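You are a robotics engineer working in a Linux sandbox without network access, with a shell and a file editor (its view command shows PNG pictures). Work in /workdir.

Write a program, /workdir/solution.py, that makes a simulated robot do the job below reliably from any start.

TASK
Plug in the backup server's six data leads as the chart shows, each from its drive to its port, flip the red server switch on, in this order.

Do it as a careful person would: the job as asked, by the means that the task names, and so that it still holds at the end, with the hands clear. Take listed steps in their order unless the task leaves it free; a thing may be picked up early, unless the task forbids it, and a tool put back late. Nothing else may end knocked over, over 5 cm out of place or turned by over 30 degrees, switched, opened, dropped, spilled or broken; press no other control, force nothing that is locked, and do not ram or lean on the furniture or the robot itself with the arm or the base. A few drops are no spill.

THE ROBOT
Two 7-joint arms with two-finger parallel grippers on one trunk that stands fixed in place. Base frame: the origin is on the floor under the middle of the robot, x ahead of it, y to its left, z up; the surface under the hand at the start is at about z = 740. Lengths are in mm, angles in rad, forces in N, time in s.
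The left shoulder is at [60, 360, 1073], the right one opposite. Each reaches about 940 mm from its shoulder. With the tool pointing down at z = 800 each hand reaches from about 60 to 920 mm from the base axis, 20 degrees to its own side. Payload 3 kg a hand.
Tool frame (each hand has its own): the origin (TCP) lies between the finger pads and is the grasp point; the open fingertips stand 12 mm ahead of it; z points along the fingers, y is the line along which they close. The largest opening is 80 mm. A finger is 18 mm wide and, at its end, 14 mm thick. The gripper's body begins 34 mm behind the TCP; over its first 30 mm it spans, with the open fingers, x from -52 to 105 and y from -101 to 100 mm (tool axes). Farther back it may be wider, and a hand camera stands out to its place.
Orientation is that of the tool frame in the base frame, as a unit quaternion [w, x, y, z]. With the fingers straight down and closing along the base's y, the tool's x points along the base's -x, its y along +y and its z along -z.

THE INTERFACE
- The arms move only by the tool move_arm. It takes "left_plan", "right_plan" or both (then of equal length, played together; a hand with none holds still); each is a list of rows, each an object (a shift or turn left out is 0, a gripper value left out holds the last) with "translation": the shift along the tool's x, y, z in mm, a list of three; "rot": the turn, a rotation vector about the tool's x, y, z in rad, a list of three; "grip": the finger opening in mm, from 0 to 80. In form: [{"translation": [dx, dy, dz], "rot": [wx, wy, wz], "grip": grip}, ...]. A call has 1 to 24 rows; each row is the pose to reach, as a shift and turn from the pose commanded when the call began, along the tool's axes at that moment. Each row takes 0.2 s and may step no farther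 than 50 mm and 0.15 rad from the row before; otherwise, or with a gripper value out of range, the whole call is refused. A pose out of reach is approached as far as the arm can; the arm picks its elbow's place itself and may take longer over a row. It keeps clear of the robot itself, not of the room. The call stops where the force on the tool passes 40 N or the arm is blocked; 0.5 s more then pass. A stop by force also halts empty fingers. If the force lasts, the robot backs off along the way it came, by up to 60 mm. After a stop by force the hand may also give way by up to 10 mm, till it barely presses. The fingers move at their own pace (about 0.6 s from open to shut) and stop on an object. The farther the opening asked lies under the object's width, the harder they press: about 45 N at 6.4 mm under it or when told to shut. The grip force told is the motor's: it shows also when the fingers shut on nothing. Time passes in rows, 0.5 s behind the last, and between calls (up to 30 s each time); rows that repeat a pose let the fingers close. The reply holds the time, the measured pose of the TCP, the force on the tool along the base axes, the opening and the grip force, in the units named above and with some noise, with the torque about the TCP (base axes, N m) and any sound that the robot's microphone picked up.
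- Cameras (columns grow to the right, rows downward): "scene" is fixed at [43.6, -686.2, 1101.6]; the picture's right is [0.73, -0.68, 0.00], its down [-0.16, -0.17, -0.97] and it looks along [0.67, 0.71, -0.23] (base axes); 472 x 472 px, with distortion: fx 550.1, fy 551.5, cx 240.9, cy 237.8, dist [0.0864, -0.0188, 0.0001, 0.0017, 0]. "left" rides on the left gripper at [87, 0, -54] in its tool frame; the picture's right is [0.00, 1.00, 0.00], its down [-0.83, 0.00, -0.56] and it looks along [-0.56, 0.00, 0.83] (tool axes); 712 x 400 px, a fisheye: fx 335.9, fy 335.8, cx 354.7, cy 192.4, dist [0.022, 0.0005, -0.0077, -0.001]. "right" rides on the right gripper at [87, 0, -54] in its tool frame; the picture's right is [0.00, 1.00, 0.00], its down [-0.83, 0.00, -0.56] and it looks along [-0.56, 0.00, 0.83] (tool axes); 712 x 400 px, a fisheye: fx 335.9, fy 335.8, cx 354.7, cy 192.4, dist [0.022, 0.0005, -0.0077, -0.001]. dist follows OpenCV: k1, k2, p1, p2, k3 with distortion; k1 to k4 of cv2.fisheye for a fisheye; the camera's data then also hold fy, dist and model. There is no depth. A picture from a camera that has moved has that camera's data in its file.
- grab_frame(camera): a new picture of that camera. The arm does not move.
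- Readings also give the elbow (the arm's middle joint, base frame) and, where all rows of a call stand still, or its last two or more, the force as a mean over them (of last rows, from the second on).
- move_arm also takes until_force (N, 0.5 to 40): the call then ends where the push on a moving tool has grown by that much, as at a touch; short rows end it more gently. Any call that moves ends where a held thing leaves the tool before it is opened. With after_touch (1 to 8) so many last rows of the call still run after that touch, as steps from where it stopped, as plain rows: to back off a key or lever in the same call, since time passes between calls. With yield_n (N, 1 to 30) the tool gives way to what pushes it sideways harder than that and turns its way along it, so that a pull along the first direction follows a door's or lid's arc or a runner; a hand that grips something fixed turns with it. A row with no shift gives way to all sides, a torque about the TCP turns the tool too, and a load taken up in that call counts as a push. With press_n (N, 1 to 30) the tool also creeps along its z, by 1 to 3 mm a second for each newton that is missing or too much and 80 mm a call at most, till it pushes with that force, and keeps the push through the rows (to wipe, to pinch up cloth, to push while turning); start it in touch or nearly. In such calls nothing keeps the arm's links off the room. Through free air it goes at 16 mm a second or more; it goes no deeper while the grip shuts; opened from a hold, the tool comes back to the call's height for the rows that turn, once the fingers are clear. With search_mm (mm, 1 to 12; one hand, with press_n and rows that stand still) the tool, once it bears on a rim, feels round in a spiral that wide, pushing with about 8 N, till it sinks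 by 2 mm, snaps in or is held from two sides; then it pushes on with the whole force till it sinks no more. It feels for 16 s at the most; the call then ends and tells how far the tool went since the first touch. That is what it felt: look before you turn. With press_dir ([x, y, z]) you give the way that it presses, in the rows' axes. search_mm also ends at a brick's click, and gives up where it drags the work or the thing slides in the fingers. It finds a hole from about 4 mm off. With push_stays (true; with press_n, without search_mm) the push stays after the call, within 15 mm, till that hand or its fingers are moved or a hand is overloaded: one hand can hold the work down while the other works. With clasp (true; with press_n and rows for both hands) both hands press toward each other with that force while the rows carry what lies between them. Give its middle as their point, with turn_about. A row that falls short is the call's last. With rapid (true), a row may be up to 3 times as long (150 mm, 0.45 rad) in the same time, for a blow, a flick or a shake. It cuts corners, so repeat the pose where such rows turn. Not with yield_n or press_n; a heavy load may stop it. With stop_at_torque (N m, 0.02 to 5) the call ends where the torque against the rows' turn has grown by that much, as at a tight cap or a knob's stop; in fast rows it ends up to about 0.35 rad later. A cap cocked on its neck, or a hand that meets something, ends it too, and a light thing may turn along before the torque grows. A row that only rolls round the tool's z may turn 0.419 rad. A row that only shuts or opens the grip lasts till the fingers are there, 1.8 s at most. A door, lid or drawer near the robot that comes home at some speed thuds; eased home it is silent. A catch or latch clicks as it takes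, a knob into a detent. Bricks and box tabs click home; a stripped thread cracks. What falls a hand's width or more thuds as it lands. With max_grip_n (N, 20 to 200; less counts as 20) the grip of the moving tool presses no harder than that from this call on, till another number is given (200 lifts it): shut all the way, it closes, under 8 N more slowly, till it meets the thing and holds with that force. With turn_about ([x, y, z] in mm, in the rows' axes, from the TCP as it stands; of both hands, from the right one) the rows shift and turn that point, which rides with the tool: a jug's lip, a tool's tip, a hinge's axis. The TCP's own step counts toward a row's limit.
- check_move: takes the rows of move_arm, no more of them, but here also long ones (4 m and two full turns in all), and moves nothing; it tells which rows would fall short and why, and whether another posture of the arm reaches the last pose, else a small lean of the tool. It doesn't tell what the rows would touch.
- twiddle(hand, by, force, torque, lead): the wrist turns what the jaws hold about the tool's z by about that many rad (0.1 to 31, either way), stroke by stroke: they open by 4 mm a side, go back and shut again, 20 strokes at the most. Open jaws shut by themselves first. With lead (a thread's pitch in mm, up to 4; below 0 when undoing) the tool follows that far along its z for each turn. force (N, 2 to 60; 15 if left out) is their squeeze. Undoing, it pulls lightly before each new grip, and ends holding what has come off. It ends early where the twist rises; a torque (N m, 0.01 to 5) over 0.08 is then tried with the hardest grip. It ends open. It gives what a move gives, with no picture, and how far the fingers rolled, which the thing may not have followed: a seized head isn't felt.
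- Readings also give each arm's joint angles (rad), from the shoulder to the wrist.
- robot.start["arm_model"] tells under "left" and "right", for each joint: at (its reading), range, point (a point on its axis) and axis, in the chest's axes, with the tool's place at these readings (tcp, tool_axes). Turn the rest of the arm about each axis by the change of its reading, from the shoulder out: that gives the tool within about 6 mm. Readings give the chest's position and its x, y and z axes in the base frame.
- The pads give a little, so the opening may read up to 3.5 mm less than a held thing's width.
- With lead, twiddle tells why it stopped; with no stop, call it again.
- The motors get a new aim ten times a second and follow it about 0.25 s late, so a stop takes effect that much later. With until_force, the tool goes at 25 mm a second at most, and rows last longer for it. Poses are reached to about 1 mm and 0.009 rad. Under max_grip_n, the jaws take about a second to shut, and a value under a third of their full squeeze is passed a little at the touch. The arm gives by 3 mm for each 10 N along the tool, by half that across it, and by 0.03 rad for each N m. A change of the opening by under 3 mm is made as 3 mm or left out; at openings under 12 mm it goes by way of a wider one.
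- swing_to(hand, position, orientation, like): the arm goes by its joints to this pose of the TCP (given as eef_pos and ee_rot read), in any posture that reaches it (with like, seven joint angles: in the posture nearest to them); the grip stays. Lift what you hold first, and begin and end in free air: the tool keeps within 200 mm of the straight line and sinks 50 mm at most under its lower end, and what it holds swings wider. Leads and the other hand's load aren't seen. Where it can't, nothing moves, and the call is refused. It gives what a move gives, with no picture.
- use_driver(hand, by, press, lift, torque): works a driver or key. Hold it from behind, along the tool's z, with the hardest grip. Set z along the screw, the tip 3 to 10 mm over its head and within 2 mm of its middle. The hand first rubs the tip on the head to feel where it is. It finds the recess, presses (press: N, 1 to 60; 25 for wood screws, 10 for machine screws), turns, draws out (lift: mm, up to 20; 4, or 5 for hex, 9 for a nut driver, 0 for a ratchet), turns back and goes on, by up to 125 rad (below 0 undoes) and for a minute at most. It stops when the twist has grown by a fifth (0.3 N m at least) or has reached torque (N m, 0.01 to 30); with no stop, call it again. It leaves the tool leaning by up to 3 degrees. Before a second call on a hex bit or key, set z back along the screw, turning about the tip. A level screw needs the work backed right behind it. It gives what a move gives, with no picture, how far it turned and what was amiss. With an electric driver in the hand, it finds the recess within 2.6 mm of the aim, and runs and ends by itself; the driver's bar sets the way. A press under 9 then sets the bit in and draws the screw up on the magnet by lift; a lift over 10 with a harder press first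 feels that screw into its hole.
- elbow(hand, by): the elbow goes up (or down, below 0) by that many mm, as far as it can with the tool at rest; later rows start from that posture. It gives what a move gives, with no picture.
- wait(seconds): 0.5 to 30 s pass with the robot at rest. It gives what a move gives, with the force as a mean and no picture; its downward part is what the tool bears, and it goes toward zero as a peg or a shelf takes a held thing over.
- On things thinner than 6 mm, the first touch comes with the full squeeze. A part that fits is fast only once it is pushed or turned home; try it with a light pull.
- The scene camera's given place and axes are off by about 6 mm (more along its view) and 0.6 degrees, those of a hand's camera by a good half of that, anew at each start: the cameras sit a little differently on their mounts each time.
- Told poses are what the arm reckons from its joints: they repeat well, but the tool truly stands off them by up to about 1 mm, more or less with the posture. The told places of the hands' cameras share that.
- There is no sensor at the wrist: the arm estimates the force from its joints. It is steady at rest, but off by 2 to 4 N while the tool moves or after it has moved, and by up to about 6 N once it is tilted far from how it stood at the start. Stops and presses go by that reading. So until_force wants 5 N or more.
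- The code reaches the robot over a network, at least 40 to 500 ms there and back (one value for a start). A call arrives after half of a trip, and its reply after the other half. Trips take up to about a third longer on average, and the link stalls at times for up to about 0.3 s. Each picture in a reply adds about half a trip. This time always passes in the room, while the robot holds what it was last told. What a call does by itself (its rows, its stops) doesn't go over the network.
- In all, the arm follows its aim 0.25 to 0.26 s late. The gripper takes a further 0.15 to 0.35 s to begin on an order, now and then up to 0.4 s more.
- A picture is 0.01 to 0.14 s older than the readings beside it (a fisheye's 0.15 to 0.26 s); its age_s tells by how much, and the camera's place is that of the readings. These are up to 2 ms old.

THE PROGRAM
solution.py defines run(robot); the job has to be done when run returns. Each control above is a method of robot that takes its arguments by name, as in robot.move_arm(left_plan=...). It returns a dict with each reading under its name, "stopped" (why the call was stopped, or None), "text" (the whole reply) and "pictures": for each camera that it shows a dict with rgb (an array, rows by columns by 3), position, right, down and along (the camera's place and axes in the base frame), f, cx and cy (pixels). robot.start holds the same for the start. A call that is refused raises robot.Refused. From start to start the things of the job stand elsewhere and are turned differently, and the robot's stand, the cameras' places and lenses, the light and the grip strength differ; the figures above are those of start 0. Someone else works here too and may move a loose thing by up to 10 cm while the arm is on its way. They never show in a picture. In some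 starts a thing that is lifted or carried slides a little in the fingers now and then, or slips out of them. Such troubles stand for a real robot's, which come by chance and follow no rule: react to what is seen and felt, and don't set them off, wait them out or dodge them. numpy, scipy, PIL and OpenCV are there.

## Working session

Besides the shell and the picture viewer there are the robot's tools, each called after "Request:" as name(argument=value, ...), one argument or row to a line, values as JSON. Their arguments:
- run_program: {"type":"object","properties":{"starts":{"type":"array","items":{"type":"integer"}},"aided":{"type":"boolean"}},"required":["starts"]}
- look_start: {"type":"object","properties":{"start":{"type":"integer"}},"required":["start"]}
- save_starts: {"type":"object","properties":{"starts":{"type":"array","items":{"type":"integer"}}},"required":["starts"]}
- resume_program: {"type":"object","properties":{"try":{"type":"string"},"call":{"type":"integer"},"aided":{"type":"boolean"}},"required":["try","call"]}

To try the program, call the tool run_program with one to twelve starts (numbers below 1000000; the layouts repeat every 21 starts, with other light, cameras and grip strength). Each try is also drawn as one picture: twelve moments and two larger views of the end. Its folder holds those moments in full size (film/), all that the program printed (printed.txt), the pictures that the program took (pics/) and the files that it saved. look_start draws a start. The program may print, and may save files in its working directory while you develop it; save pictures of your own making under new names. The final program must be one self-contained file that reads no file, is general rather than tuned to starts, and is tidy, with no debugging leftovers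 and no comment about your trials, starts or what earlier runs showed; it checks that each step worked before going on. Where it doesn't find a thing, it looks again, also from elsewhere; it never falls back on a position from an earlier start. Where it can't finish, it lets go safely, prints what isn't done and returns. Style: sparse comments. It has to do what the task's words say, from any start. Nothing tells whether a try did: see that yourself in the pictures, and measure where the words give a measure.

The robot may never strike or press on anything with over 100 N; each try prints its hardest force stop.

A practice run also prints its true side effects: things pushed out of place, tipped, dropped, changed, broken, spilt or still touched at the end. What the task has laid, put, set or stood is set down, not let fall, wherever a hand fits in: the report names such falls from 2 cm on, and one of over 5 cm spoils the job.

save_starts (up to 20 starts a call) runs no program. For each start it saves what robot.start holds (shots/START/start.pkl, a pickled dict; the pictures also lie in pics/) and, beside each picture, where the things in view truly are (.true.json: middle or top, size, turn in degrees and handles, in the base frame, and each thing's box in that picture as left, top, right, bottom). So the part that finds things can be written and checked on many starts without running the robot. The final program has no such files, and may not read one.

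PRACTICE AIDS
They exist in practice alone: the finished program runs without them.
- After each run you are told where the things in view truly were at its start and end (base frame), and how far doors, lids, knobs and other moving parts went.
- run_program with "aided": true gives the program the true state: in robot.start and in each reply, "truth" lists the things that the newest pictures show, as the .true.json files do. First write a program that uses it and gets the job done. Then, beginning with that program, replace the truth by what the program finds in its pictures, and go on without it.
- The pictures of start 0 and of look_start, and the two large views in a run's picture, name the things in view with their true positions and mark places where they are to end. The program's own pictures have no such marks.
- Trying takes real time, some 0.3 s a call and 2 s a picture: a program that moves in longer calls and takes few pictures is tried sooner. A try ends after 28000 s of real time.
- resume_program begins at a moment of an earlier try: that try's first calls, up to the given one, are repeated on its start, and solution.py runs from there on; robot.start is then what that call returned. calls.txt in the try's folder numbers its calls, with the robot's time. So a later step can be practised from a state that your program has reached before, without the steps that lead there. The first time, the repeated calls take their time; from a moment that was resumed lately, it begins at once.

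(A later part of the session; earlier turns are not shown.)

```bash
cd /workdir && sed -n 1,420p src/f_lead.py
```

```text
PROBES = np.array([(0, 0), (2.3, 0), (-2.3, 0), (4.6, 0), (-4.6, 0), (1, 2.5), (-1, -2.5), (7, 0), (-7, 0)])


class End:
    """One end of a lead: its socket, and the heading and grip of the hand that serves it."""

    def __init__(self, server, socket):
        self.server, self.socket = server, socket
        self.seated, self.since = False, 0
        self.serve_from(0)

    def serve_from(self, turned):
        """From the side a plug is gripped by its width, from the front by its thickness."""
        self.wide, self.heading = turned != 0, self.server.yaw + turned
        self.width = 16.4 if self.wide else 11.6
        self.grip = grip_frame(self.wide, (50 if self.wide else 47) * DEG)

    def plug(self, height=-SEAT):
        """The plug upright, with its tip so high over the socket's rim."""
        return self.server.carry(Frame(self.socket + (TIP + height) * Z, np.diag([1.0, -1.0, -1.0])))

    def pose(self):
        return tool_for(self.plug(), self.grip, self.heading)


class Lead:
    """One lead and its way from the table into its sockets, an end in each hand."""

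    def __init__(self, room, colour, drive, port):
        self.room, self.arms, self.server, self.colour = room, room.arms, room.server, colour
        self.driver = "left" if drive < 3 else "right"
        self.porter = OTHER[self.driver]
        self.drive, self.port = End(self.server, DRIVES[drive]), End(self.server, PORTS[port])
        self.ends = {self.driver: self.drive, self.porter: self.port}
        self.spot = np.array([np.clip(self.server(-110, 0, 0)[0], 365, 400), 0, 930])
        self.held = {}
        self.caught = set()
        self.empty = {}
        self.shunned = []
        self.snagged = False
        self.trouble = "it does not show in its sockets"

    @property
    def done(self):
        return self.drive.seated and self.port.seated

    def choose_side(self, others):
        """Serve the drive from the side, unless the chart, the arm's reach or another plug forbids it."""
        drive, out = self.drive, OUT[self.driver]
        drive.serve_from(outward(self.driver))
        crowded = any(lead.drive.seated and out * (lead.drive.socket - drive.socket)[1] > 0 for lead in others)
        p, R = drive.pose()
        if crowded or gap((p, R), self.room.chart, CHART_BOXES) < 6 or not self.arms.reaches(self.driver, (p + [8, 0, 140], R)):
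            drive.serve_from(0)

    def ready(self, hand, play=8.5):
        """Whether a hand holds its plug so that it can be put in."""
        end = self.ends[hand]
        if hand not in self.caught or hand not in self.arms.gripped or abs(self.arms.width(hand) - end.width) > 1.4:
            return False
        off = end.grip.inner(self.held[hand])
        return -4 < off.origin[2] < 7 and np.linalg.norm(off.origin[:2]) < play and off.R[2, 2] > np.cos(10 * DEG)

    def on_table(self, view):
        """The lead's plugs that a picture shows on the table, with how sure each is."""
        screens = ((self.server, SERVER_BOXES), (self.room.chart, CHART_BOXES), (self.arms.tool_of(view), FINGER_BOXES))

        def allowed(places):
            free = (places[..., 0] > 300) & (places[..., 0] < 900) & (self.room.inward(places) > 15)
            return free & ~np.any([hidden(view.pos, places, *screen) for screen in screens], 0)

        return [(share, plug) for share, plug in lying_plugs(view, self.colour, allowed) if share > 0.5]

    def best_pick(self, plugs, hands=HANDS, sure=0.0):
        """The (hand, pose, plug) that is surest and leaves the most room, or None."""
        options = []
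        for share, plug in plugs:
            axis = unit(plug.R[:, 2] * [1, 1, 0])
            share -= 0.1 * sum(np.linalg.norm(plug.origin - place) < 15 for place in self.shunned)
            for roll, skew in ((0, 0), (-4, 0), (4, 0), (0, -22), (0, 22)) if share > sure else ():
                R = turn(axis * roll * DEG) @ attitude(np.arctan2(-axis[1], -axis[0]) + skew * DEG)
                pose = plug.origin * [1, 1, 0] + (TABLE + 6) * Z - R[:, 2] * (9 + abs(roll) / 4), R
                room = self.room.clearance(pose)
                for hand in hands:
                    side = np.clip(OUT[hand] * self.server.local(plug.origin)[1], -100, 100)
                    way = np.linalg.norm((pose[0] - self.arms.aim[hand][0])[:2])
                    wrist = spread_of(hand, R) - bearing(hand, pose[0]) / DEG
                    if room > 3 and side > -100 and -112 < wrist < 200:
                        cost = abs(roll) + abs(skew) + min(way, 30) / 4
                        options.append((60 * share + min(room, 15) + side / 10 - cost, hand, pose, plug))
        for _, hand, pose, plug in sorted(options, key=lambda o: -o[0]):
            if self.arms.reaches(hand, (pose[0] + 80 * Z, pose[1]), pose):
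                return hand, pose, plug
        return None

    def search(self):
        plugs = [found for hand in HANDS for found in self.on_table(self.arms.look(hand))]
        for x, y in ((400, 350), (420, 80), (680, 400)):
            for hand in HANDS:
                choice = self.best_pick(plugs, sure=0.8)
                if choice:
                    return choice
                target = np.array([x, y * OUT[hand], TABLE])
                plugs += self.on_table(self.room.view_from(hand, target + [-90, 0, 320], target, straight=False))
                self.room.park(hand)
        choice = self.best_pick(plugs, sure=0.4)
        if choice is None:
            raise Setback(f"no {self.colour} plug was found within reach")
        return choice

    def take(self, hand, pose, plug, least=9.5, most=18.2):
        """Close the last bit of the way and grip; tells whether the hand has something of the right width."""
        arms = self.arms
        arms.move(hand, pose, step=12, rest=1, until_force=12, must=False)
        if np.linalg.norm(arms.pose(hand)[0] - pose[0]) < 4 and least < arms.shut(hand) < most:
            self.held[hand] = Frame(*pose).inner(plug)
            self.caught.discard(hand)
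            return True
        arms.open(hand, 26)
        return False

    def pick(self):
        """Take one of the plugs off the table: by its body, or by its tail where the fingers have no room."""
        arms = self.arms
        self.room.park(*HANDS)
        hand, pose, plug = self.search()
        arms.swing(hand, (np.array([pose[0][0], np.clip(pose[0][1], -440, 440), 1040]), pose[1]), grip=25)
        for height in (80, 80, 120, 80):
            arms.move(hand, (pose[0] + height * Z, pose[1]), rest=2)
            near = [found for found in self.on_table(arms.look(hand)) if np.linalg.norm(found[1].origin - plug.origin) < 130]
            before, seen = pose, self.best_pick(near, [hand], 0.4)
            if seen:
                _, pose, plug = seen
                if np.linalg.norm(pose[0] - before[0]) < 12:
                    break
        p, R = pose
        arms.move(hand, (p + 22 * Z, R), step=30)
        if self.take(hand, pose, plug):
            return self.draw_out(hand, plug)
        tail = p - 28 * plug.R[:, 2] * [1, 1, 0] - 1.5 * Z
        if seen and self.room.clearance((tail, R)) > 3:
            arms.move(hand, (p + 22 * Z, R), step=15)
            arms.move(hand, (tail + 22 * Z, R), grip=15, rest=2)
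            if self.take(hand, (tail, R), plug, 1, 8):
                return self.draw_out(hand, plug)
        self.shunned.append(plug.origin)
        raise Setback(f"the {self.colour} plug was not taken")

    def draw_out(self, hand, plug):
        """Draw a loop that lies under the server out along the table, if need be from under a raised foot."""
        arms, helper, (p, R) = self.arms, OTHER[hand], self.arms.aim[hand]
        loop = self.server.local(plug(lattice([-50, 0, 50], [0], [-140, -180])))[:, :2]
        if not self.snagged and not ((loop > SERVER_BOXES[0][0][:2]) & (loop < SERVER_BOXES[0][1][:2])).all(1).any():
            return
        side, start = np.sign(loop[:, 1].mean()), p + 8 * Z
        way = 240 * R[:, 0] * [1, 1, 0]
        way += max(320 - (p + way)[0], 0) * np.array([1, 1.5 * side, 0])

        def pull(force):
            path = (start + 0.45 * way, R), (start + way, attitude(heading_of(R), -20 * DEG))
            arms.move(hand, *path, step=15, until_force=force, must=False)
            self.snagged = bool(arms.read["stopped"])
            if self.snagged:
                arms.move(hand, (arms.aim[hand][0] - 12 * unit(way), R), step=15, must=False)

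        arms.move(hand, (start, R))
        pull(7)
        if self.snagged:
            with self.room.pinched(helper, side) as lift:
                for height in (35, 50):
                    if self.snagged:
                        lift(height)
                        pull(9)
            self.rise(helper, arms.aim[helper][0] + 20 * Z)
        if self.snagged:
            arms.open(hand, 26)
            self.shunned += [arms.aim[hand][0]] * 3
            raise Setback(f"the {self.colour} lead is stuck under the server")

    def hang_pose(self, hand):
        """Where a hand must be for the lead's other plug to hang at the spot."""
        R = attitude(outward(hand))
        drop = 355 if lean_of(self.held[hand]) > 70 * DEG else 320
        return self.spot + 67 * R[:, 0] + drop * Z, R

    def hoist(self, hand):
        """Lift the lead till it hangs free, and bring it to the spot past the server."""
        arms = self.arms
        (p, R), top = arms.aim[hand], self.hang_pose(hand)
        halfway = blend(hand, (p, R), top, 0.5)[1]
        if p[2] < 800:
            y = OUT[hand] * np.clip(OUT[hand] * p[1], max(240 + OUT[hand] * self.server.origin[1], 200), 400)
            beside = np.array([self.spot[0], y, 0])
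            off = p + 60 * Z + 50 * R[:, 0] * (p[0] > 380)
            arms.move(hand, (off, R), (beside + 1050 * Z, halfway), (beside + top[0][2] * Z, top[1]), step=30)
        elif p[2] < 1150:
            arms.move(hand, (p + 60 * Z - 30 * X, R), (np.array([min(p[0], 580), p[1], top[0][2]]), halfway), step=25)
        away = arms.aim[hand][0] - self.spot
        if np.linalg.norm(away[:2]) > 120 or abs(arms.aim[hand][0] - top[0])[2] > 30:
            arms.move(hand, top, step=20)

    def circle(self, hand):
        """Three pictures of the spot."""
        eyes = [self.spot + 195 * attitude(outward(hand, degrees))[:, 0] + 55 * Z for degrees in (146, 123, 100)]
        return [self.room.view_from(hand, eye, self.spot + 10 * Z, straight=False) for eye in eyes]

    def hanging(self, hand):
        """The hanging plug, the bend of its cord, and the pictures that show it with their edges."""
        arms, holder = self.arms, OTHER[hand]
        if self.colour == "white" and hand not in self.empty:
            pose = arms.aim[holder]
            arms.shift(holder, 200 * OUT[holder] * Y, step=25)
            self.empty[hand] = self.circle(hand)
            arms.move(holder, pose, step=20, rest=12)
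        for enough in (0.68, 0.62, 0.5):
            views = self.circle(hand)
            if self.colour == "white":
                masks = [(view, change_map(view, before)) for view, before in zip(views, self.empty[hand])]
            else:
                masks = [(view, hue_map(view.rgb, self.colour)) for view in views]
            edges = [(view, edge_map(view, self.colour)) for view in views]
            plug, shares = hanging_plug(masks, edges, self.spot, (60, 60, 48))
            if shares.min() > enough and shares.mean() > enough + 0.09:
                return plug, cord_bend(masks, plug), edges
        self.empty.clear()
        raise Setback(f"the hanging {self.colour} plug was not seen")

    def twist_for(self, hand, plug, bend, reluctance):
        """How the holder should turn the hanging plug: to face the other hand, with the cord bending away from it."""
        grip, holder = self.ends[hand].grip, OTHER[hand]
        options = []
        for sign in (1, -1):
            R = plug.R @ np.diag([sign, sign, 1]) @ grip.R.T
            toward = max(grip_axes(R, grip)[0] @ bend + abs(R[:, 1] @ bend) / 6 - 1, 0)
            for degrees in np.arange(-357, 360, 3):
                facing = spread_of(hand, turn(Z * degrees * DEG) @ R)
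                holding = spread_of(holder, self.arms.aim[holder][1]) - OUT[holder] * degrees
                if 55 < facing < 146 and -64 < holding < 219:
                    strain = abs(facing - 117) / 15 + max(abs(facing - 102) - 38, 0) / 2 + max(abs(holding - 75) - 120, 0) / 15
                    options.append((toward + strain + reluctance * (degrees != 0) + abs(degrees) / 200, degrees * DEG))
        return min(options)[1]

    def present(self, hand):
        """Have the holder bring the hanging plug to the spot, turned to suit this hand."""
        arms, holder = self.arms, OTHER[hand]
        for reluctance in (2, 4, 7, 12, 20):
            plug, bend, sights = self.hanging(hand)
            twist = self.twist_for(hand, plug, bend, reluctance)
            if twist == 0 and np.linalg.norm(plug.origin - self.spot) < 35:
                return plug, sights
            p, R = arms.aim[holder]
            path = []
            # A little lift on the way makes the plug follow the cord's twist.
            for s in np.linspace(0, 1, int(abs(twist) / 0.13) + 5):
                spin = turn(Z * twist * s)
                place = plug.origin + s * (self.spot - plug.origin) + spin @ (p - plug.origin)
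                path.append((np.minimum(place, [np.inf, np.inf, 1300]) + 25 * (1 - s) * Z, spin @ R))
            arms.move(holder, *path, rest=8, must=False)
        raise Setback(f"the {self.colour} plug would not hang to suit")

    def catch(self, hand):
        """Take the plug that hangs from the other hand."""
        arms, grip = self.arms, self.ends[hand].grip
        arms.swing(hand, (self.spot + [30, 200 * OUT[hand], 80], attitude(outward(hand, 120), 35 * DEG)), grip=50)
        plug, sights = self.present(hand)
        p, R = tool_for(plug, grip, outward(hand, 120))
        arms.swing(hand, (p + 45 * grip_axes(R, grip)[0], R), rest=0)
        view = arms.look(hand)
        plug, _ = fit_plug(sights + [(view, edge_map(view, self.colour))], plug, [3, 3, 3, 0.1, 0.1, 0.2], (4, 3, 2, 2))
        for _ in range(3):
            p, R = tool_for(plug, grip, outward(hand, 120))
            arms.move(hand, (p, R), step=12, rest=3)
            plug = self.between_fingers(hand, plug)
            self.held[hand] = Frame(*arms.pose(hand)).inner(plug)
            off = grip_axes(np.eye(3), grip) @ (self.held[hand].origin - grip.origin)
            if off[0] > -3.5 and abs(off[2]) < 2:
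                break
        if off[0] < -6 or arms.shut(hand) < 1:
            arms.open(hand, 50)
            arms.shift(hand, 60 * grip_axes(R, grip)[0], step=20)
            raise Setback(f"the hanging {self.colour} plug was missed")
        self.caught.add(hand)
        self.inspect(hand)

    def between_fingers(self, hand, plug):
        view = self.arms.look(hand)
        image = edge_map(view, self.colour)
        ray, axes = unit(plug.origin - view.pos), grip_axes(self.arms.aim[hand][1], self.ends[hand].grip)
        shifts = lattice(np.arange(-4, 19, 2), np.arange(-5, 5.1, 0.5), np.arange(-6, 4.1, 0.5)) @ [ray, axes[1], axes[2]]
        return fit_plug([(view, image)], slide_plug(view, image, plug, shifts), [2, 2, 2, 0.02, 0.02, 0.02], (3, 2, 2))[0]

    def inspect(self, hand):
        """See how the plug sits in the fingers."""
        view = self.arms.look(hand)
        image, tool, wide = edge_map(view, self.colour), self.arms.tool_of(view), self.ends[hand].wide
        plug = tool.carry(Frame(self.held[hand].origin * [1, 0, 1], grip_frame(wide, lean_of(self.held[hand])).R))

        def clear_of_pads(points):
            x, y, z = tool.local(points).T
            return (abs(y) < 4) | ((z + 54) / (87 - x) > 66 / 78 + 0.02)

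        ray, axes = unit(plug.origin - view.pos), grip_axes(tool.R, self.held[hand])
        shifts = lattice([0], np.arange(-1, 1.1, 0.5), np.arange(-8, 8.1, 0.5)) @ [ray, axes[1], axes[2]]
        spread = [0.6, 1.5, 2, 0.02, 0.01, 0.01] if wide else [1.5, 0.6, 2, 0.01, 0.02, 0.01]
        plug, _ = fit_plug([(view, image)], slide_plug(view, image, plug, shifts, clear_of_pads), spread, (4, 3, 2, 2), clear_of_pads)
        self.held[hand] = tool.inner(plug)
        return view

    def abreast(self, hand):
        return self.spot + [0, 110 * OUT[hand], 160], attitude(outward(hand), 25 * DEG)

    def come_abreast(self):
        """Bring the hands side by side, with the lead slack between them."""
        lower, upper = sorted(HANDS, key=lambda h: self.arms.aim[h][0][2])
        p, R = self.hang_pose(upper)
        if self.arms.aim[upper][0][2] > 1200:
            out = self.spot + [0, 50 * OUT[lower], 30], attitude(outward(lower, 100), LEAN)
            self.arms.travel({upper: [(p - 50 * Z, R)], lower: [out]})
        self.arms.travel({h: [self.abreast(h)] for h in HANDS}, step=25)

    def let_hang(self, hand):
        """With both ends held: bring one hand under the other and let its plug go."""
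        arms, holder = self.arms, OTHER[hand]
        if arms.aim[hand][0][2] > arms.aim[holder][0][2] - 200:
            self.come_abreast()
            low = self.spot + 25 * Z, attitude(outward(hand, 105), np.clip(lean_of(self.held[hand]), LEAN, 70 * DEG))
            arms.travel({hand: [low], holder: [self.hang_pose(holder)]}, step=25)
        arms.open(hand, 50)
        arms.move(hand, (self.spot + [30, 130 * OUT[hand], 30], attitude(outward(hand, 110), LEAN)), step=30)

    def fetch(self):
        """Get each end into its hand, in the grip that its socket needs."""
        for _ in range(10):
            holders = sorted(self.arms.gripped, key=lambda h: self.arms.aim[h][0][2])
            unready = [h for h in holders if not self.ready(h, 6)]
            if not holders:
                self.pick()
            elif len(holders) == 1:
                self.hoist(holders[0])
                self.catch(OTHER[holders[0]])
            elif unready:
                self.let_hang(unready[0])
            else:
                return
        raise Setback(f"the {self.colour} plugs could not be gripped well")

    def over(self, hand, height, shift=0.0):
        """The hand's pose that has the tip of its plug so high over the socket."""
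        end = self.ends[hand]
        return tool_for(end.plug(height).nudged(shift, 0 * Z), self.held[hand], end.heading)

    def aside(self):
        """Where the port's hand waits while the other is at the drive."""
        p = self.server(70, self.drive.socket[1] + 200 * OUT[self.porter], 1040)
        reach = p - [60, 360 * OUT[self.porter], 1040]
        return p - max(np.linalg.norm(reach) - 750, 0) * unit(reach), attitude(outward(self.porter))

    def to_drive(self):
        arms, driver = self.arms, self.driver
        self.come_abreast()
        high = self.over(driver, 130)
        upright = high[0], attitude(outward(driver), 20 * DEG)
        if self.drive.wide and arms.reaches(driver, upright):
            high = upright
        arms.travel({driver: [high], self.porter: [self.aside()]}, step=30, rest=1)
        self.room.follow([arms.look(h) for h in HANDS])
        arms.move(driver, self.over(driver, 100), self.over(driver, 20), step=25, rest=2)

    def to_port(self):
        arms, hand, front = self.arms, self.porter, self.server.R[:, 0]
        arms.move(hand, (self.over(hand, 210)[0] - 70 * front, attitude(self.port.heading, 10 * DEG)), step=30, rest=1)
        self.room.follow([arms.look(hand)])
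        arms.move(hand, self.over(hand, 70, -70 * front), step=30)
        arms.move(hand, self.over(hand, 20), step=15, rest=2)

    def depth(self, hand):
        tip = Frame(*self.arms.pose(hand))(self.held[hand](TIP * Z))
        return (self.ends[hand].socket - self.server.local(tip))[2]

    def press(self, hand, sway=0.0, rock=0.0):
        """Push the plug down, swaying it sideways or rocking it about its tip; tells whether it snapped in."""
        arms, since = self.arms, len(self.arms.sounds)
        rows = [{"translation": [0, sway * side, 0], "rot": [0, rock * min(1, (i + 1) / 3), 0]}
                for i, side in enumerate((0.5, 1, 1, 0, -1, -1, 0, 0))]
        options = {"press_n": 30, "turn_about": self.held[hand](TIP * Z).tolist()} if rock else {"press_n": 25}
        arms.call("move_arm", **{hand + "_plan": rows}, press_dir=(-arms.aim[hand][1][2]).tolist(), **options)
        arms.settle(hand)
        return arms.heard("snap", since)

    def port_offset(self, view):
        """Where the picture that shows the plug has its port: along and across the line of sight."""
        server, count = refit_server([view], self.server)
        off = (server(self.port.socket) - self.server(self.port.socket)) @ attitude(self.port.heading)[:, :2]
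        return off * [0.5, 1] * (count >= 50)

    def seat(self, hand):
        """Press the plug home from where it hovers; tells whether it snapped in."""
        free = self.arms.force(hand)
        snapped = self.press(hand) or self.depth(hand) < 14 and self.press(hand, sway=2.5 if hand == self.driver else 1.5)
        for rock in (-5, 10, -15):
            if not snapped and 2 < self.depth(hand) < 14 and not self.arms.read["stopped"]:
                snapped = self.press(hand, rock=rock * DEG)
        self.arms.shift(hand, (self.arms.force(hand) - free) * [0.2, 0.2, 0.45], rest=1, must=False)
        self.arms.settle(hand)
        return snapped

    def insert(self, hand):
        """Try for the socket's mouth, mainly along the line of sight, where the plug's place is least sure."""
        arms, end = self.arms, self.ends[hand]
        kind = hand, end.wide, end is self.port
        for probe in self.room.bias.get(kind, 0) + PROBES:
            view = self.inspect(hand)
            if not self.ready(hand):
                break
            shift = attitude(end.heading)[:, :2] @ (probe + self.port_offset(view) if end is self.port else probe)
            arms.move(hand, self.over(hand, 8, shift), self.over(hand, 2, shift), step=8, rest=2)
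            end.seated, end.since = self.seat(hand), len(arms.sounds)
            if end.seated:
                self.room.bias[kind] = 0.7 * probe
                return self.leave(hand)
```

```bash
cd /workdir && sed -n 420,530p src/f_lead.py; cat src/z_main.py src/d_room.py src/e_room.py
```

```text
                return self.leave(hand)
            astray = self.depth(hand) > 14
            p, R = arms.aim[hand]
            arms.move(hand, (p + (15 + max(self.depth(hand), 0)) * Z, R), self.over(hand, 20), step=8, rest=2)
            if astray:
                break
        self.caught.discard(hand)
        raise Setback(f"the {self.colour} plug did not go in")

    def rise(self, hand, clear, onward=0.0):
        """Take an empty hand up by way of a clear place, dodging any lead that hooks on to it."""
        arms, R = self.arms, self.arms.aim[hand][1]
        back, side = -R[:, 2] * [1, 1, 0], R[:, 1]
        for dodge in (0 * Z, 70 * back, 50 * side + 30 * back, -50 * side + 30 * back, -40 * back):
            start = clear + dodge
            if dodge.any() and self.room.clearance((start, R)) < 5:
                continue
            top = start + max(1070 - start[2], 0) * (Z + 0.1 * back)
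            out = top + np.clip(350 - OUT[hand] * top[1], 0, onward) * OUT[hand] * Y
            arms.move(hand, (clear, R), (start, R), (top, R), (out, R), step=25, until_force=11, must=False)
            if not arms.read["stopped"]:
                break
        self.room.park(hand)

    def leave(self, hand):
        """Let go of a seated plug and draw back from it."""
        arms, end = self.arms, self.ends[hand]
        arms.open(hand, end.width + 14)
        arms.settle(hand)
        p, R = arms.aim[hand]
        self.rise(hand, p + 35 * Z if end.wide else p - 45 * R[:, 2])

    def unplug(self, hand):
        """Pull the only seated plug out again, so that the other end can be caught as it hangs."""
        arms, end = self.arms, self.ends[hand]
        if OTHER[hand] in arms.gripped:
            arms.move(OTHER[hand], self.aside(), step=30)
        end.seated = self.shown(end, self.room.overview(hand))
        if not end.seated:
            return
        p, R = end.pose()
        arms.swing(hand, ((p - 60 * R[:, 2]) * [1, 1, 0] + 1050 * Z, attitude(heading_of(R), 15 * DEG)), grip=end.width + 14)
        arms.move(hand, (p - 45 * R[:, 2], R), step=35)
        if not self.take(hand, (p, R), end.plug()):
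            raise Setback(f"the seated {self.colour} plug was not taken")
        since = len(arms.sounds)
        end.seated = not (arms.shift(hand, 30 * Z, step=3, must=False) or arms.heard("pop", since))
        if end.seated:
            raise Setback(f"the {self.colour} plug would not come out")
        arms.shift(hand, 60 * Z, step=20)

    def withdraw(self):
        """Get both hands up into free air after a setback."""
        arms = self.arms
        for hand in HANDS:
            p, R = arms.aim[hand]
            if hand in arms.gripped and self.ends[hand].seated:
                self.leave(hand)
            elif hand not in arms.gripped:
                arms.open(hand, max(arms.width(hand), 30))
                self.rise(hand, p - 40 * R[:, 2] * (p[2] < 1000), 250)
            elif 800 < p[2] < 930:
                arms.move(hand, (p * [1, 1, 0] + 930 * Z, R), step=25, must=False)

    def set_down(self):
        """Lay what the hands still hold on the table in front of the server."""
        arms = self.arms
        holders = list(arms.gripped)
        arms.gripped = {}
        for height, options in ((1000, {}), (TABLE + 28, {"until_force": 11})) if holders else ():
            poses = {h: [(self.server(-150, 125 * OUT[h], height), attitude(self.server.yaw))] for h in holders}
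            arms.travel(poses, step=20, must=False, **options)
        for hand in holders:
            arms.open(hand, 50)
        self.withdraw()

    def shown(self, end, views):
        """Whether the pictures between them show the plug all the way down in its socket."""
        plug, covers = end.plug(), []
        for view in views:
            if self.colour == "white":
                image = np.clip(view.rgb.min(2) / 30 - 1.5, 0, 1) * (view.rgb.min(2) > 0.65 * view.rgb.max(2))
            else:
                image = hue_map(view.rgb, self.colour)
            toward = unit((view.pos - plug.origin) * [1, 1, 0])
            bands = [lattice([7], [-3, 0, 3], [z - 1.5, z + 1.5]) @ [toward, np.cross(Z, toward), Z] for z in (-7, 0, 7)]
            covers.append([sample(image, view.project(plug.origin + band)).mean() for band in bands])
        return np.max(covers, 0).min() > (0.45 if self.arms.heard("pop", end.since) else 0.15)

    def connect(self, others):
        """Seat both ends, from whatever state the lead is in."""
        for attempt in range(6):
            try:
                if attempt:
                    self.withdraw()
                self.choose_side(others)
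                if self.port.seated and not self.drive.seated:
                    self.unplug(self.porter)
                if self.drive.seated and not self.port.seated and not self.ready(self.porter):
                    self.unplug(self.driver)
                if not self.drive.seated:
                    self.fetch()
                    self.to_drive()
                    self.insert(self.driver)
                if not self.port.seated:
                    self.to_port()
                    self.insert(self.porter)
                return
            except Setback as why:
                self.trouble = why
        self.set_down()


def plug_in(room):
    """Connect the leads from the middle drives outward and check them; gives those that are not in."""
    rows = sorted(room.survey(), key=lambda row: (2, 3, 1, 0, 4, 5).index(row[1]))
    leads = missing = [Lead(room, *row) for row in rows]
    for _ in range(3):
        for lead in missing:
            lead.connect(leads)
        progress = any(lead.done for lead in missing)
        views = room.overview(*HANDS)
        for lead in leads:
            for end in lead.ends.values():
                end.seated = end.seated and lead.shown(end, views)
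        missing = [lead for lead in leads if not lead.done]
        if not missing or not progress:
            break
    return missing


def run(robot):
    room = Room(robot)
    try:
        missing = plug_in(room)
        for lead in missing:
            print(f"Not done: the {lead.colour} lead is not plugged in: {lead.trouble}.")
        if missing:
            print("Not done: the switch was left off.")
        elif room.switch_on():
            print("All six leads are plugged in, and the server is on.")
        else:
            print("Not done: the leads are plugged in, but the switch did not come on.")
    except Setback as why:
        print(f"Not done: {why}. The leads may be incomplete, and the server is not known to be on.")
HAND_BOXES = [((-9, -30, -34), (9, 30, 12)), ((-20, -101, -100), (20, 101, -34)), ((-53, -21, -89), (-25, 21, -47)),
              ((77, -21, -79), (109, 21, -47)), ((-55, -55, -320), (55, 55, -100))]
HAND_POINTS = np.vstack([lattice(*[np.linspace(a, b, (b - a) // 10 + 2) for a, b in zip(*box)]) for box in HAND_BOXES])
FINGER_BOXES = [((-12, -80, -60), (12, 80, 14))]
CHART_BOXES = [((0, -215, -120), (20, 215, 280))]
LEAN = 48 * DEG


def gap(pose, frame, boxes):
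    """How far a hand in this pose stays from the boxes."""
    points = frame.local(Frame(*pose)(HAND_POINTS))
    return min(np.linalg.norm(points - np.clip(points, low, high), axis=1).min() for low, high in boxes)


def hidden(eye, places, frame, boxes):
    """Which places lie in or behind the boxes."""
    eye = frame.local(eye)
    rays = frame.local(places) - eye + 1e-6
    covered = False
    for low, high in boxes:
        a, b = (low - eye - 3) / rays, (high - eye + 3) / rays
        covered = covered | (np.minimum(a, b).max(-1).clip(0) < np.maximum(a, b).min(-1).clip(None, 1))
    return covered


def table_edge(view, side):
    """How far the table reaches to one side: up to where its strips stop looking alike."""
    strips = np.median(view.flat(np.array([950.0, 380 * side, TABLE]), 4 * side * Y, -4 * X, (100, 150)), 0)
    for i in range(8, 92):
        inner, outer = np.median(strips[i - 8:i], 0), np.median(strips[i:i + 8], 0)
        if np.linalg.norm(outer - inner) > 0.22 * np.linalg.norm(inner):
            break
    return side * (392.0 + 4 * i)


def grip_frame(wide, lean):
    """Where a plug sits in the tool's frame when it is gripped by its width, or else by its thickness."""
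    axis, near = np.array([np.sin(lean), 0, np.cos(lean)]), np.array([np.cos(lean), 0, -np.sin(lean)])
    return Frame(7.5 * axis - 5 * near, np.array([Y, -near, axis] if wide else [near, Y, axis]).T)


def lean_of(grip):
    return np.arctan2(grip.R[0, 2], grip.R[2, 2])


def grip_axes(R, grip):
    """For a tool with these axes: the ways from its plug toward the camera, across the fingers, and toward the tip."""
    return (R @ turn(Y * lean_of(grip))).T


def tool_for(plug, grip, heading=0.0):
    """The hand's pose that has a plug in this grip; of the two, the one nearer to the heading."""
    both = [plug.R @ np.diag([s, s, 1]) @ grip.R.T for s in (1, -1)]
    R = min(both, key=lambda R: abs(wrap(heading_of(R) - heading)))
    return plug.origin - R @ grip.origin, R
class Room:
    """The robot with what it knows of the server and the chart."""

    def __init__(self, robot):
        self.arms = Arms(robot)
        self.server = self.chart = self.edges = None
        self.bias = {}

    def park(self, *hands):
        """Take empty hands up to their own sides, with the elbows upright."""
        for hand in hands:
            y = np.clip(OUT[hand] * self.server.origin[1] + 350, 350, 460) if self.server else 350
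            self.arms.swing(hand, (np.array([470.0, y * OUT[hand], 1070.0]), attitude(0, -8 * DEG)))

    def clearance(self, pose):
        to_shelf = 30 + self.inward(Frame(*pose)(HAND_POINTS)).min()
        return min(gap(pose, self.server, SERVER_BOXES), gap(pose, self.chart, CHART_BOXES), to_shelf)

    def inward(self, places):
        """How far places lie within the table's side edges."""
        return np.minimum(self.edges[0] - places[..., 1], places[..., 1] - self.edges[1])

    def view_from(self, hand, eye, target, straight=True):
        pose = self.arms.facing(hand, eye, target)
        if straight:
            self.arms.move(hand, pose, rest=2, must=False)
        else:
            self.arms.swing(hand, pose, rest=0)
        return self.arms.look(hand)

    def survey(self):
        """Find the server and the chart, calibrate the cameras on the labels, and read the chart."""
        arms = self.arms
        server = spot_server([arms.look(h) for h in HANDS])
        self.park(*HANDS)
        self.edges = [table_edge(arms.look(h), OUT[h]) for h in HANDS]
        for hand, y in (("left", 100), ("right", -150), ("right", 0)):
            if server is None:
                server = spot_server([self.view_from(hand, np.array([430, y, 1120]), np.array([600, y, TABLE]))])
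                self.park(hand)
        if server is None:
            raise Setback("the server was not found")
        views, boards = [], []
        for hand in HANDS:
            o = OUT[hand]
            for eye, target in (((50, 250 * o, 940), (80, 60 * o, 820)), ((0, 60 * o, 1000), (110, 40 * o, 840)),
                                ((-150, 40 * o, 860), (0, 20 * o, 795)), ((-170, 20 * o, 960), (40, 0, 800))):
                views.append(self.view_from(hand, *server(eye, target)))
                if len(views) < 3:
                    server = align_server(views, server)
            boards.append(self.view_from(hand, *server((-110, 70 * o, 1020), (300, 70 * o, 975))))
            self.park(hand)
        self.server, arms.error, share = calibrate(views, align_server(views, server, 5))
        if share < 0.1:
            raise Setback("the server's labels were not found")
        labels = views[2:4] + views[6:]
        for hand in HANDS * 2:
            view = boards.pop(0).correct(arms.error[hand])
            self.chart = find_chart(view, self.server) or self.chart
            rows = self.chart and read_chart(view, self.chart, labels, self.server)
            if rows:
                return rows
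            middle = self.chart(0, 0, 125) if self.chart else self.server(300, 200 * OUT[hand], 975)
            boards.append(self.view_from(hand, middle + [-390, 0, 70], middle))
            self.park(hand)
        raise Setback("the chart could not be read")

    def follow(self, views):
        """Keep up with the server, which a taut lead can drag along."""
        server, count = refit_server(views, self.server, 5)
        for rough in (self.server, spot_server(views) or self.server):
            other, more = refit_server(views, align_server(views, rough), 5)
            if more > 1.3 * count + 15:
                server, count = other, more
        server.origin[2] = self.server.origin[2]
        if count > 50 and np.linalg.norm(server(*PORTS, *DRIVES) - self.server(*PORTS, *DRIVES), axis=1).max() > 5:
            self.server.origin, self.server.R = server.origin, server.R
        return count > 50

    def overview(self, *hands):
        """Pictures that between them show every socket."""
        views = []
        for hand in hands:
            o = OUT[hand]
            for eye, target in (((-170, 70 * o, 920), (30, 40 * o, 810)), ((-110, 190 * o, 980), (60, 40 * o, 820)),
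                                ((-70, 90 * o, 1060), (110, 50 * o, 850))):
                views.append(self.view_from(hand, *self.server(eye, target)))
            self.park(hand)
        if not self.follow(views):
            raise Setback("the server is no longer seen")
        return views

    @contextmanager
    def pinched(self, hand, side):
        """Pinch a side wall of the server's case; gives a function that raises its front by so much."""
        arms, R = self.arms, attitude(self.server.yaw + np.pi)
        p = self.server(WALL * [1, side, 1]) + 12 * Z

        def lift(height):
            pose = p + self.server.R @ [0.2 * height, 0, height], R @ turn(-Y * 0.2 * height * DEG)
            arms.move(hand, pose, step=2, rest=2, must=False)

        arms.swing(hand, (p + 240 * Z, R), grip=12)
        arms.move(hand, (p + 20 * Z, R), step=35, rest=1)
        arms.move(hand, (p, R), step=3, until_force=8, must=False)
        arms.move(hand, arms.aim[hand], grip=0, rest=2)
        try:
            yield lift
        finally:
            lift(-4)
            arms.open(hand, 12)

    def lamp_lit(self, hand):
        view = self.arms.look(hand)
        lamp, housing = sample(view.rgb[..., 1].astype(float), view.project(self.server(LAMP, LAMP + 9 * Y)))
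        return lamp > housing + 80

    def switch_on(self):
        """Press the rocker's raised end with the fingertips' edge; tells whether the server came on."""
        arms, hand, R = self.arms, "right", attitude(self.server.yaw, 15 * DEG)
        on, since = False, len(arms.sounds)
        for back, force in ((0, 15), (1.5, 25), (-1.5, 35)):
            touch = self.server(ROCKER + back * X) - 12 * R[:, 2] - 9 * R[:, 0]
            arms.move(hand, (touch + 90 * Z + 40 * R[:, 0], R), (touch + 4 * Z, R), step=25, grip=0, rest=2)
            arms.move(hand, (touch - (5 + force / 4) * Z, R), step=2, rest=2, until_force=force, must=False)
            arms.move(hand, (touch + 60 * Z, R), step=15, rest=2)
            on = self.lamp_lit(hand)
            if on:
                break
        self.park(hand)
        return on or arms.heard("click", since)
```

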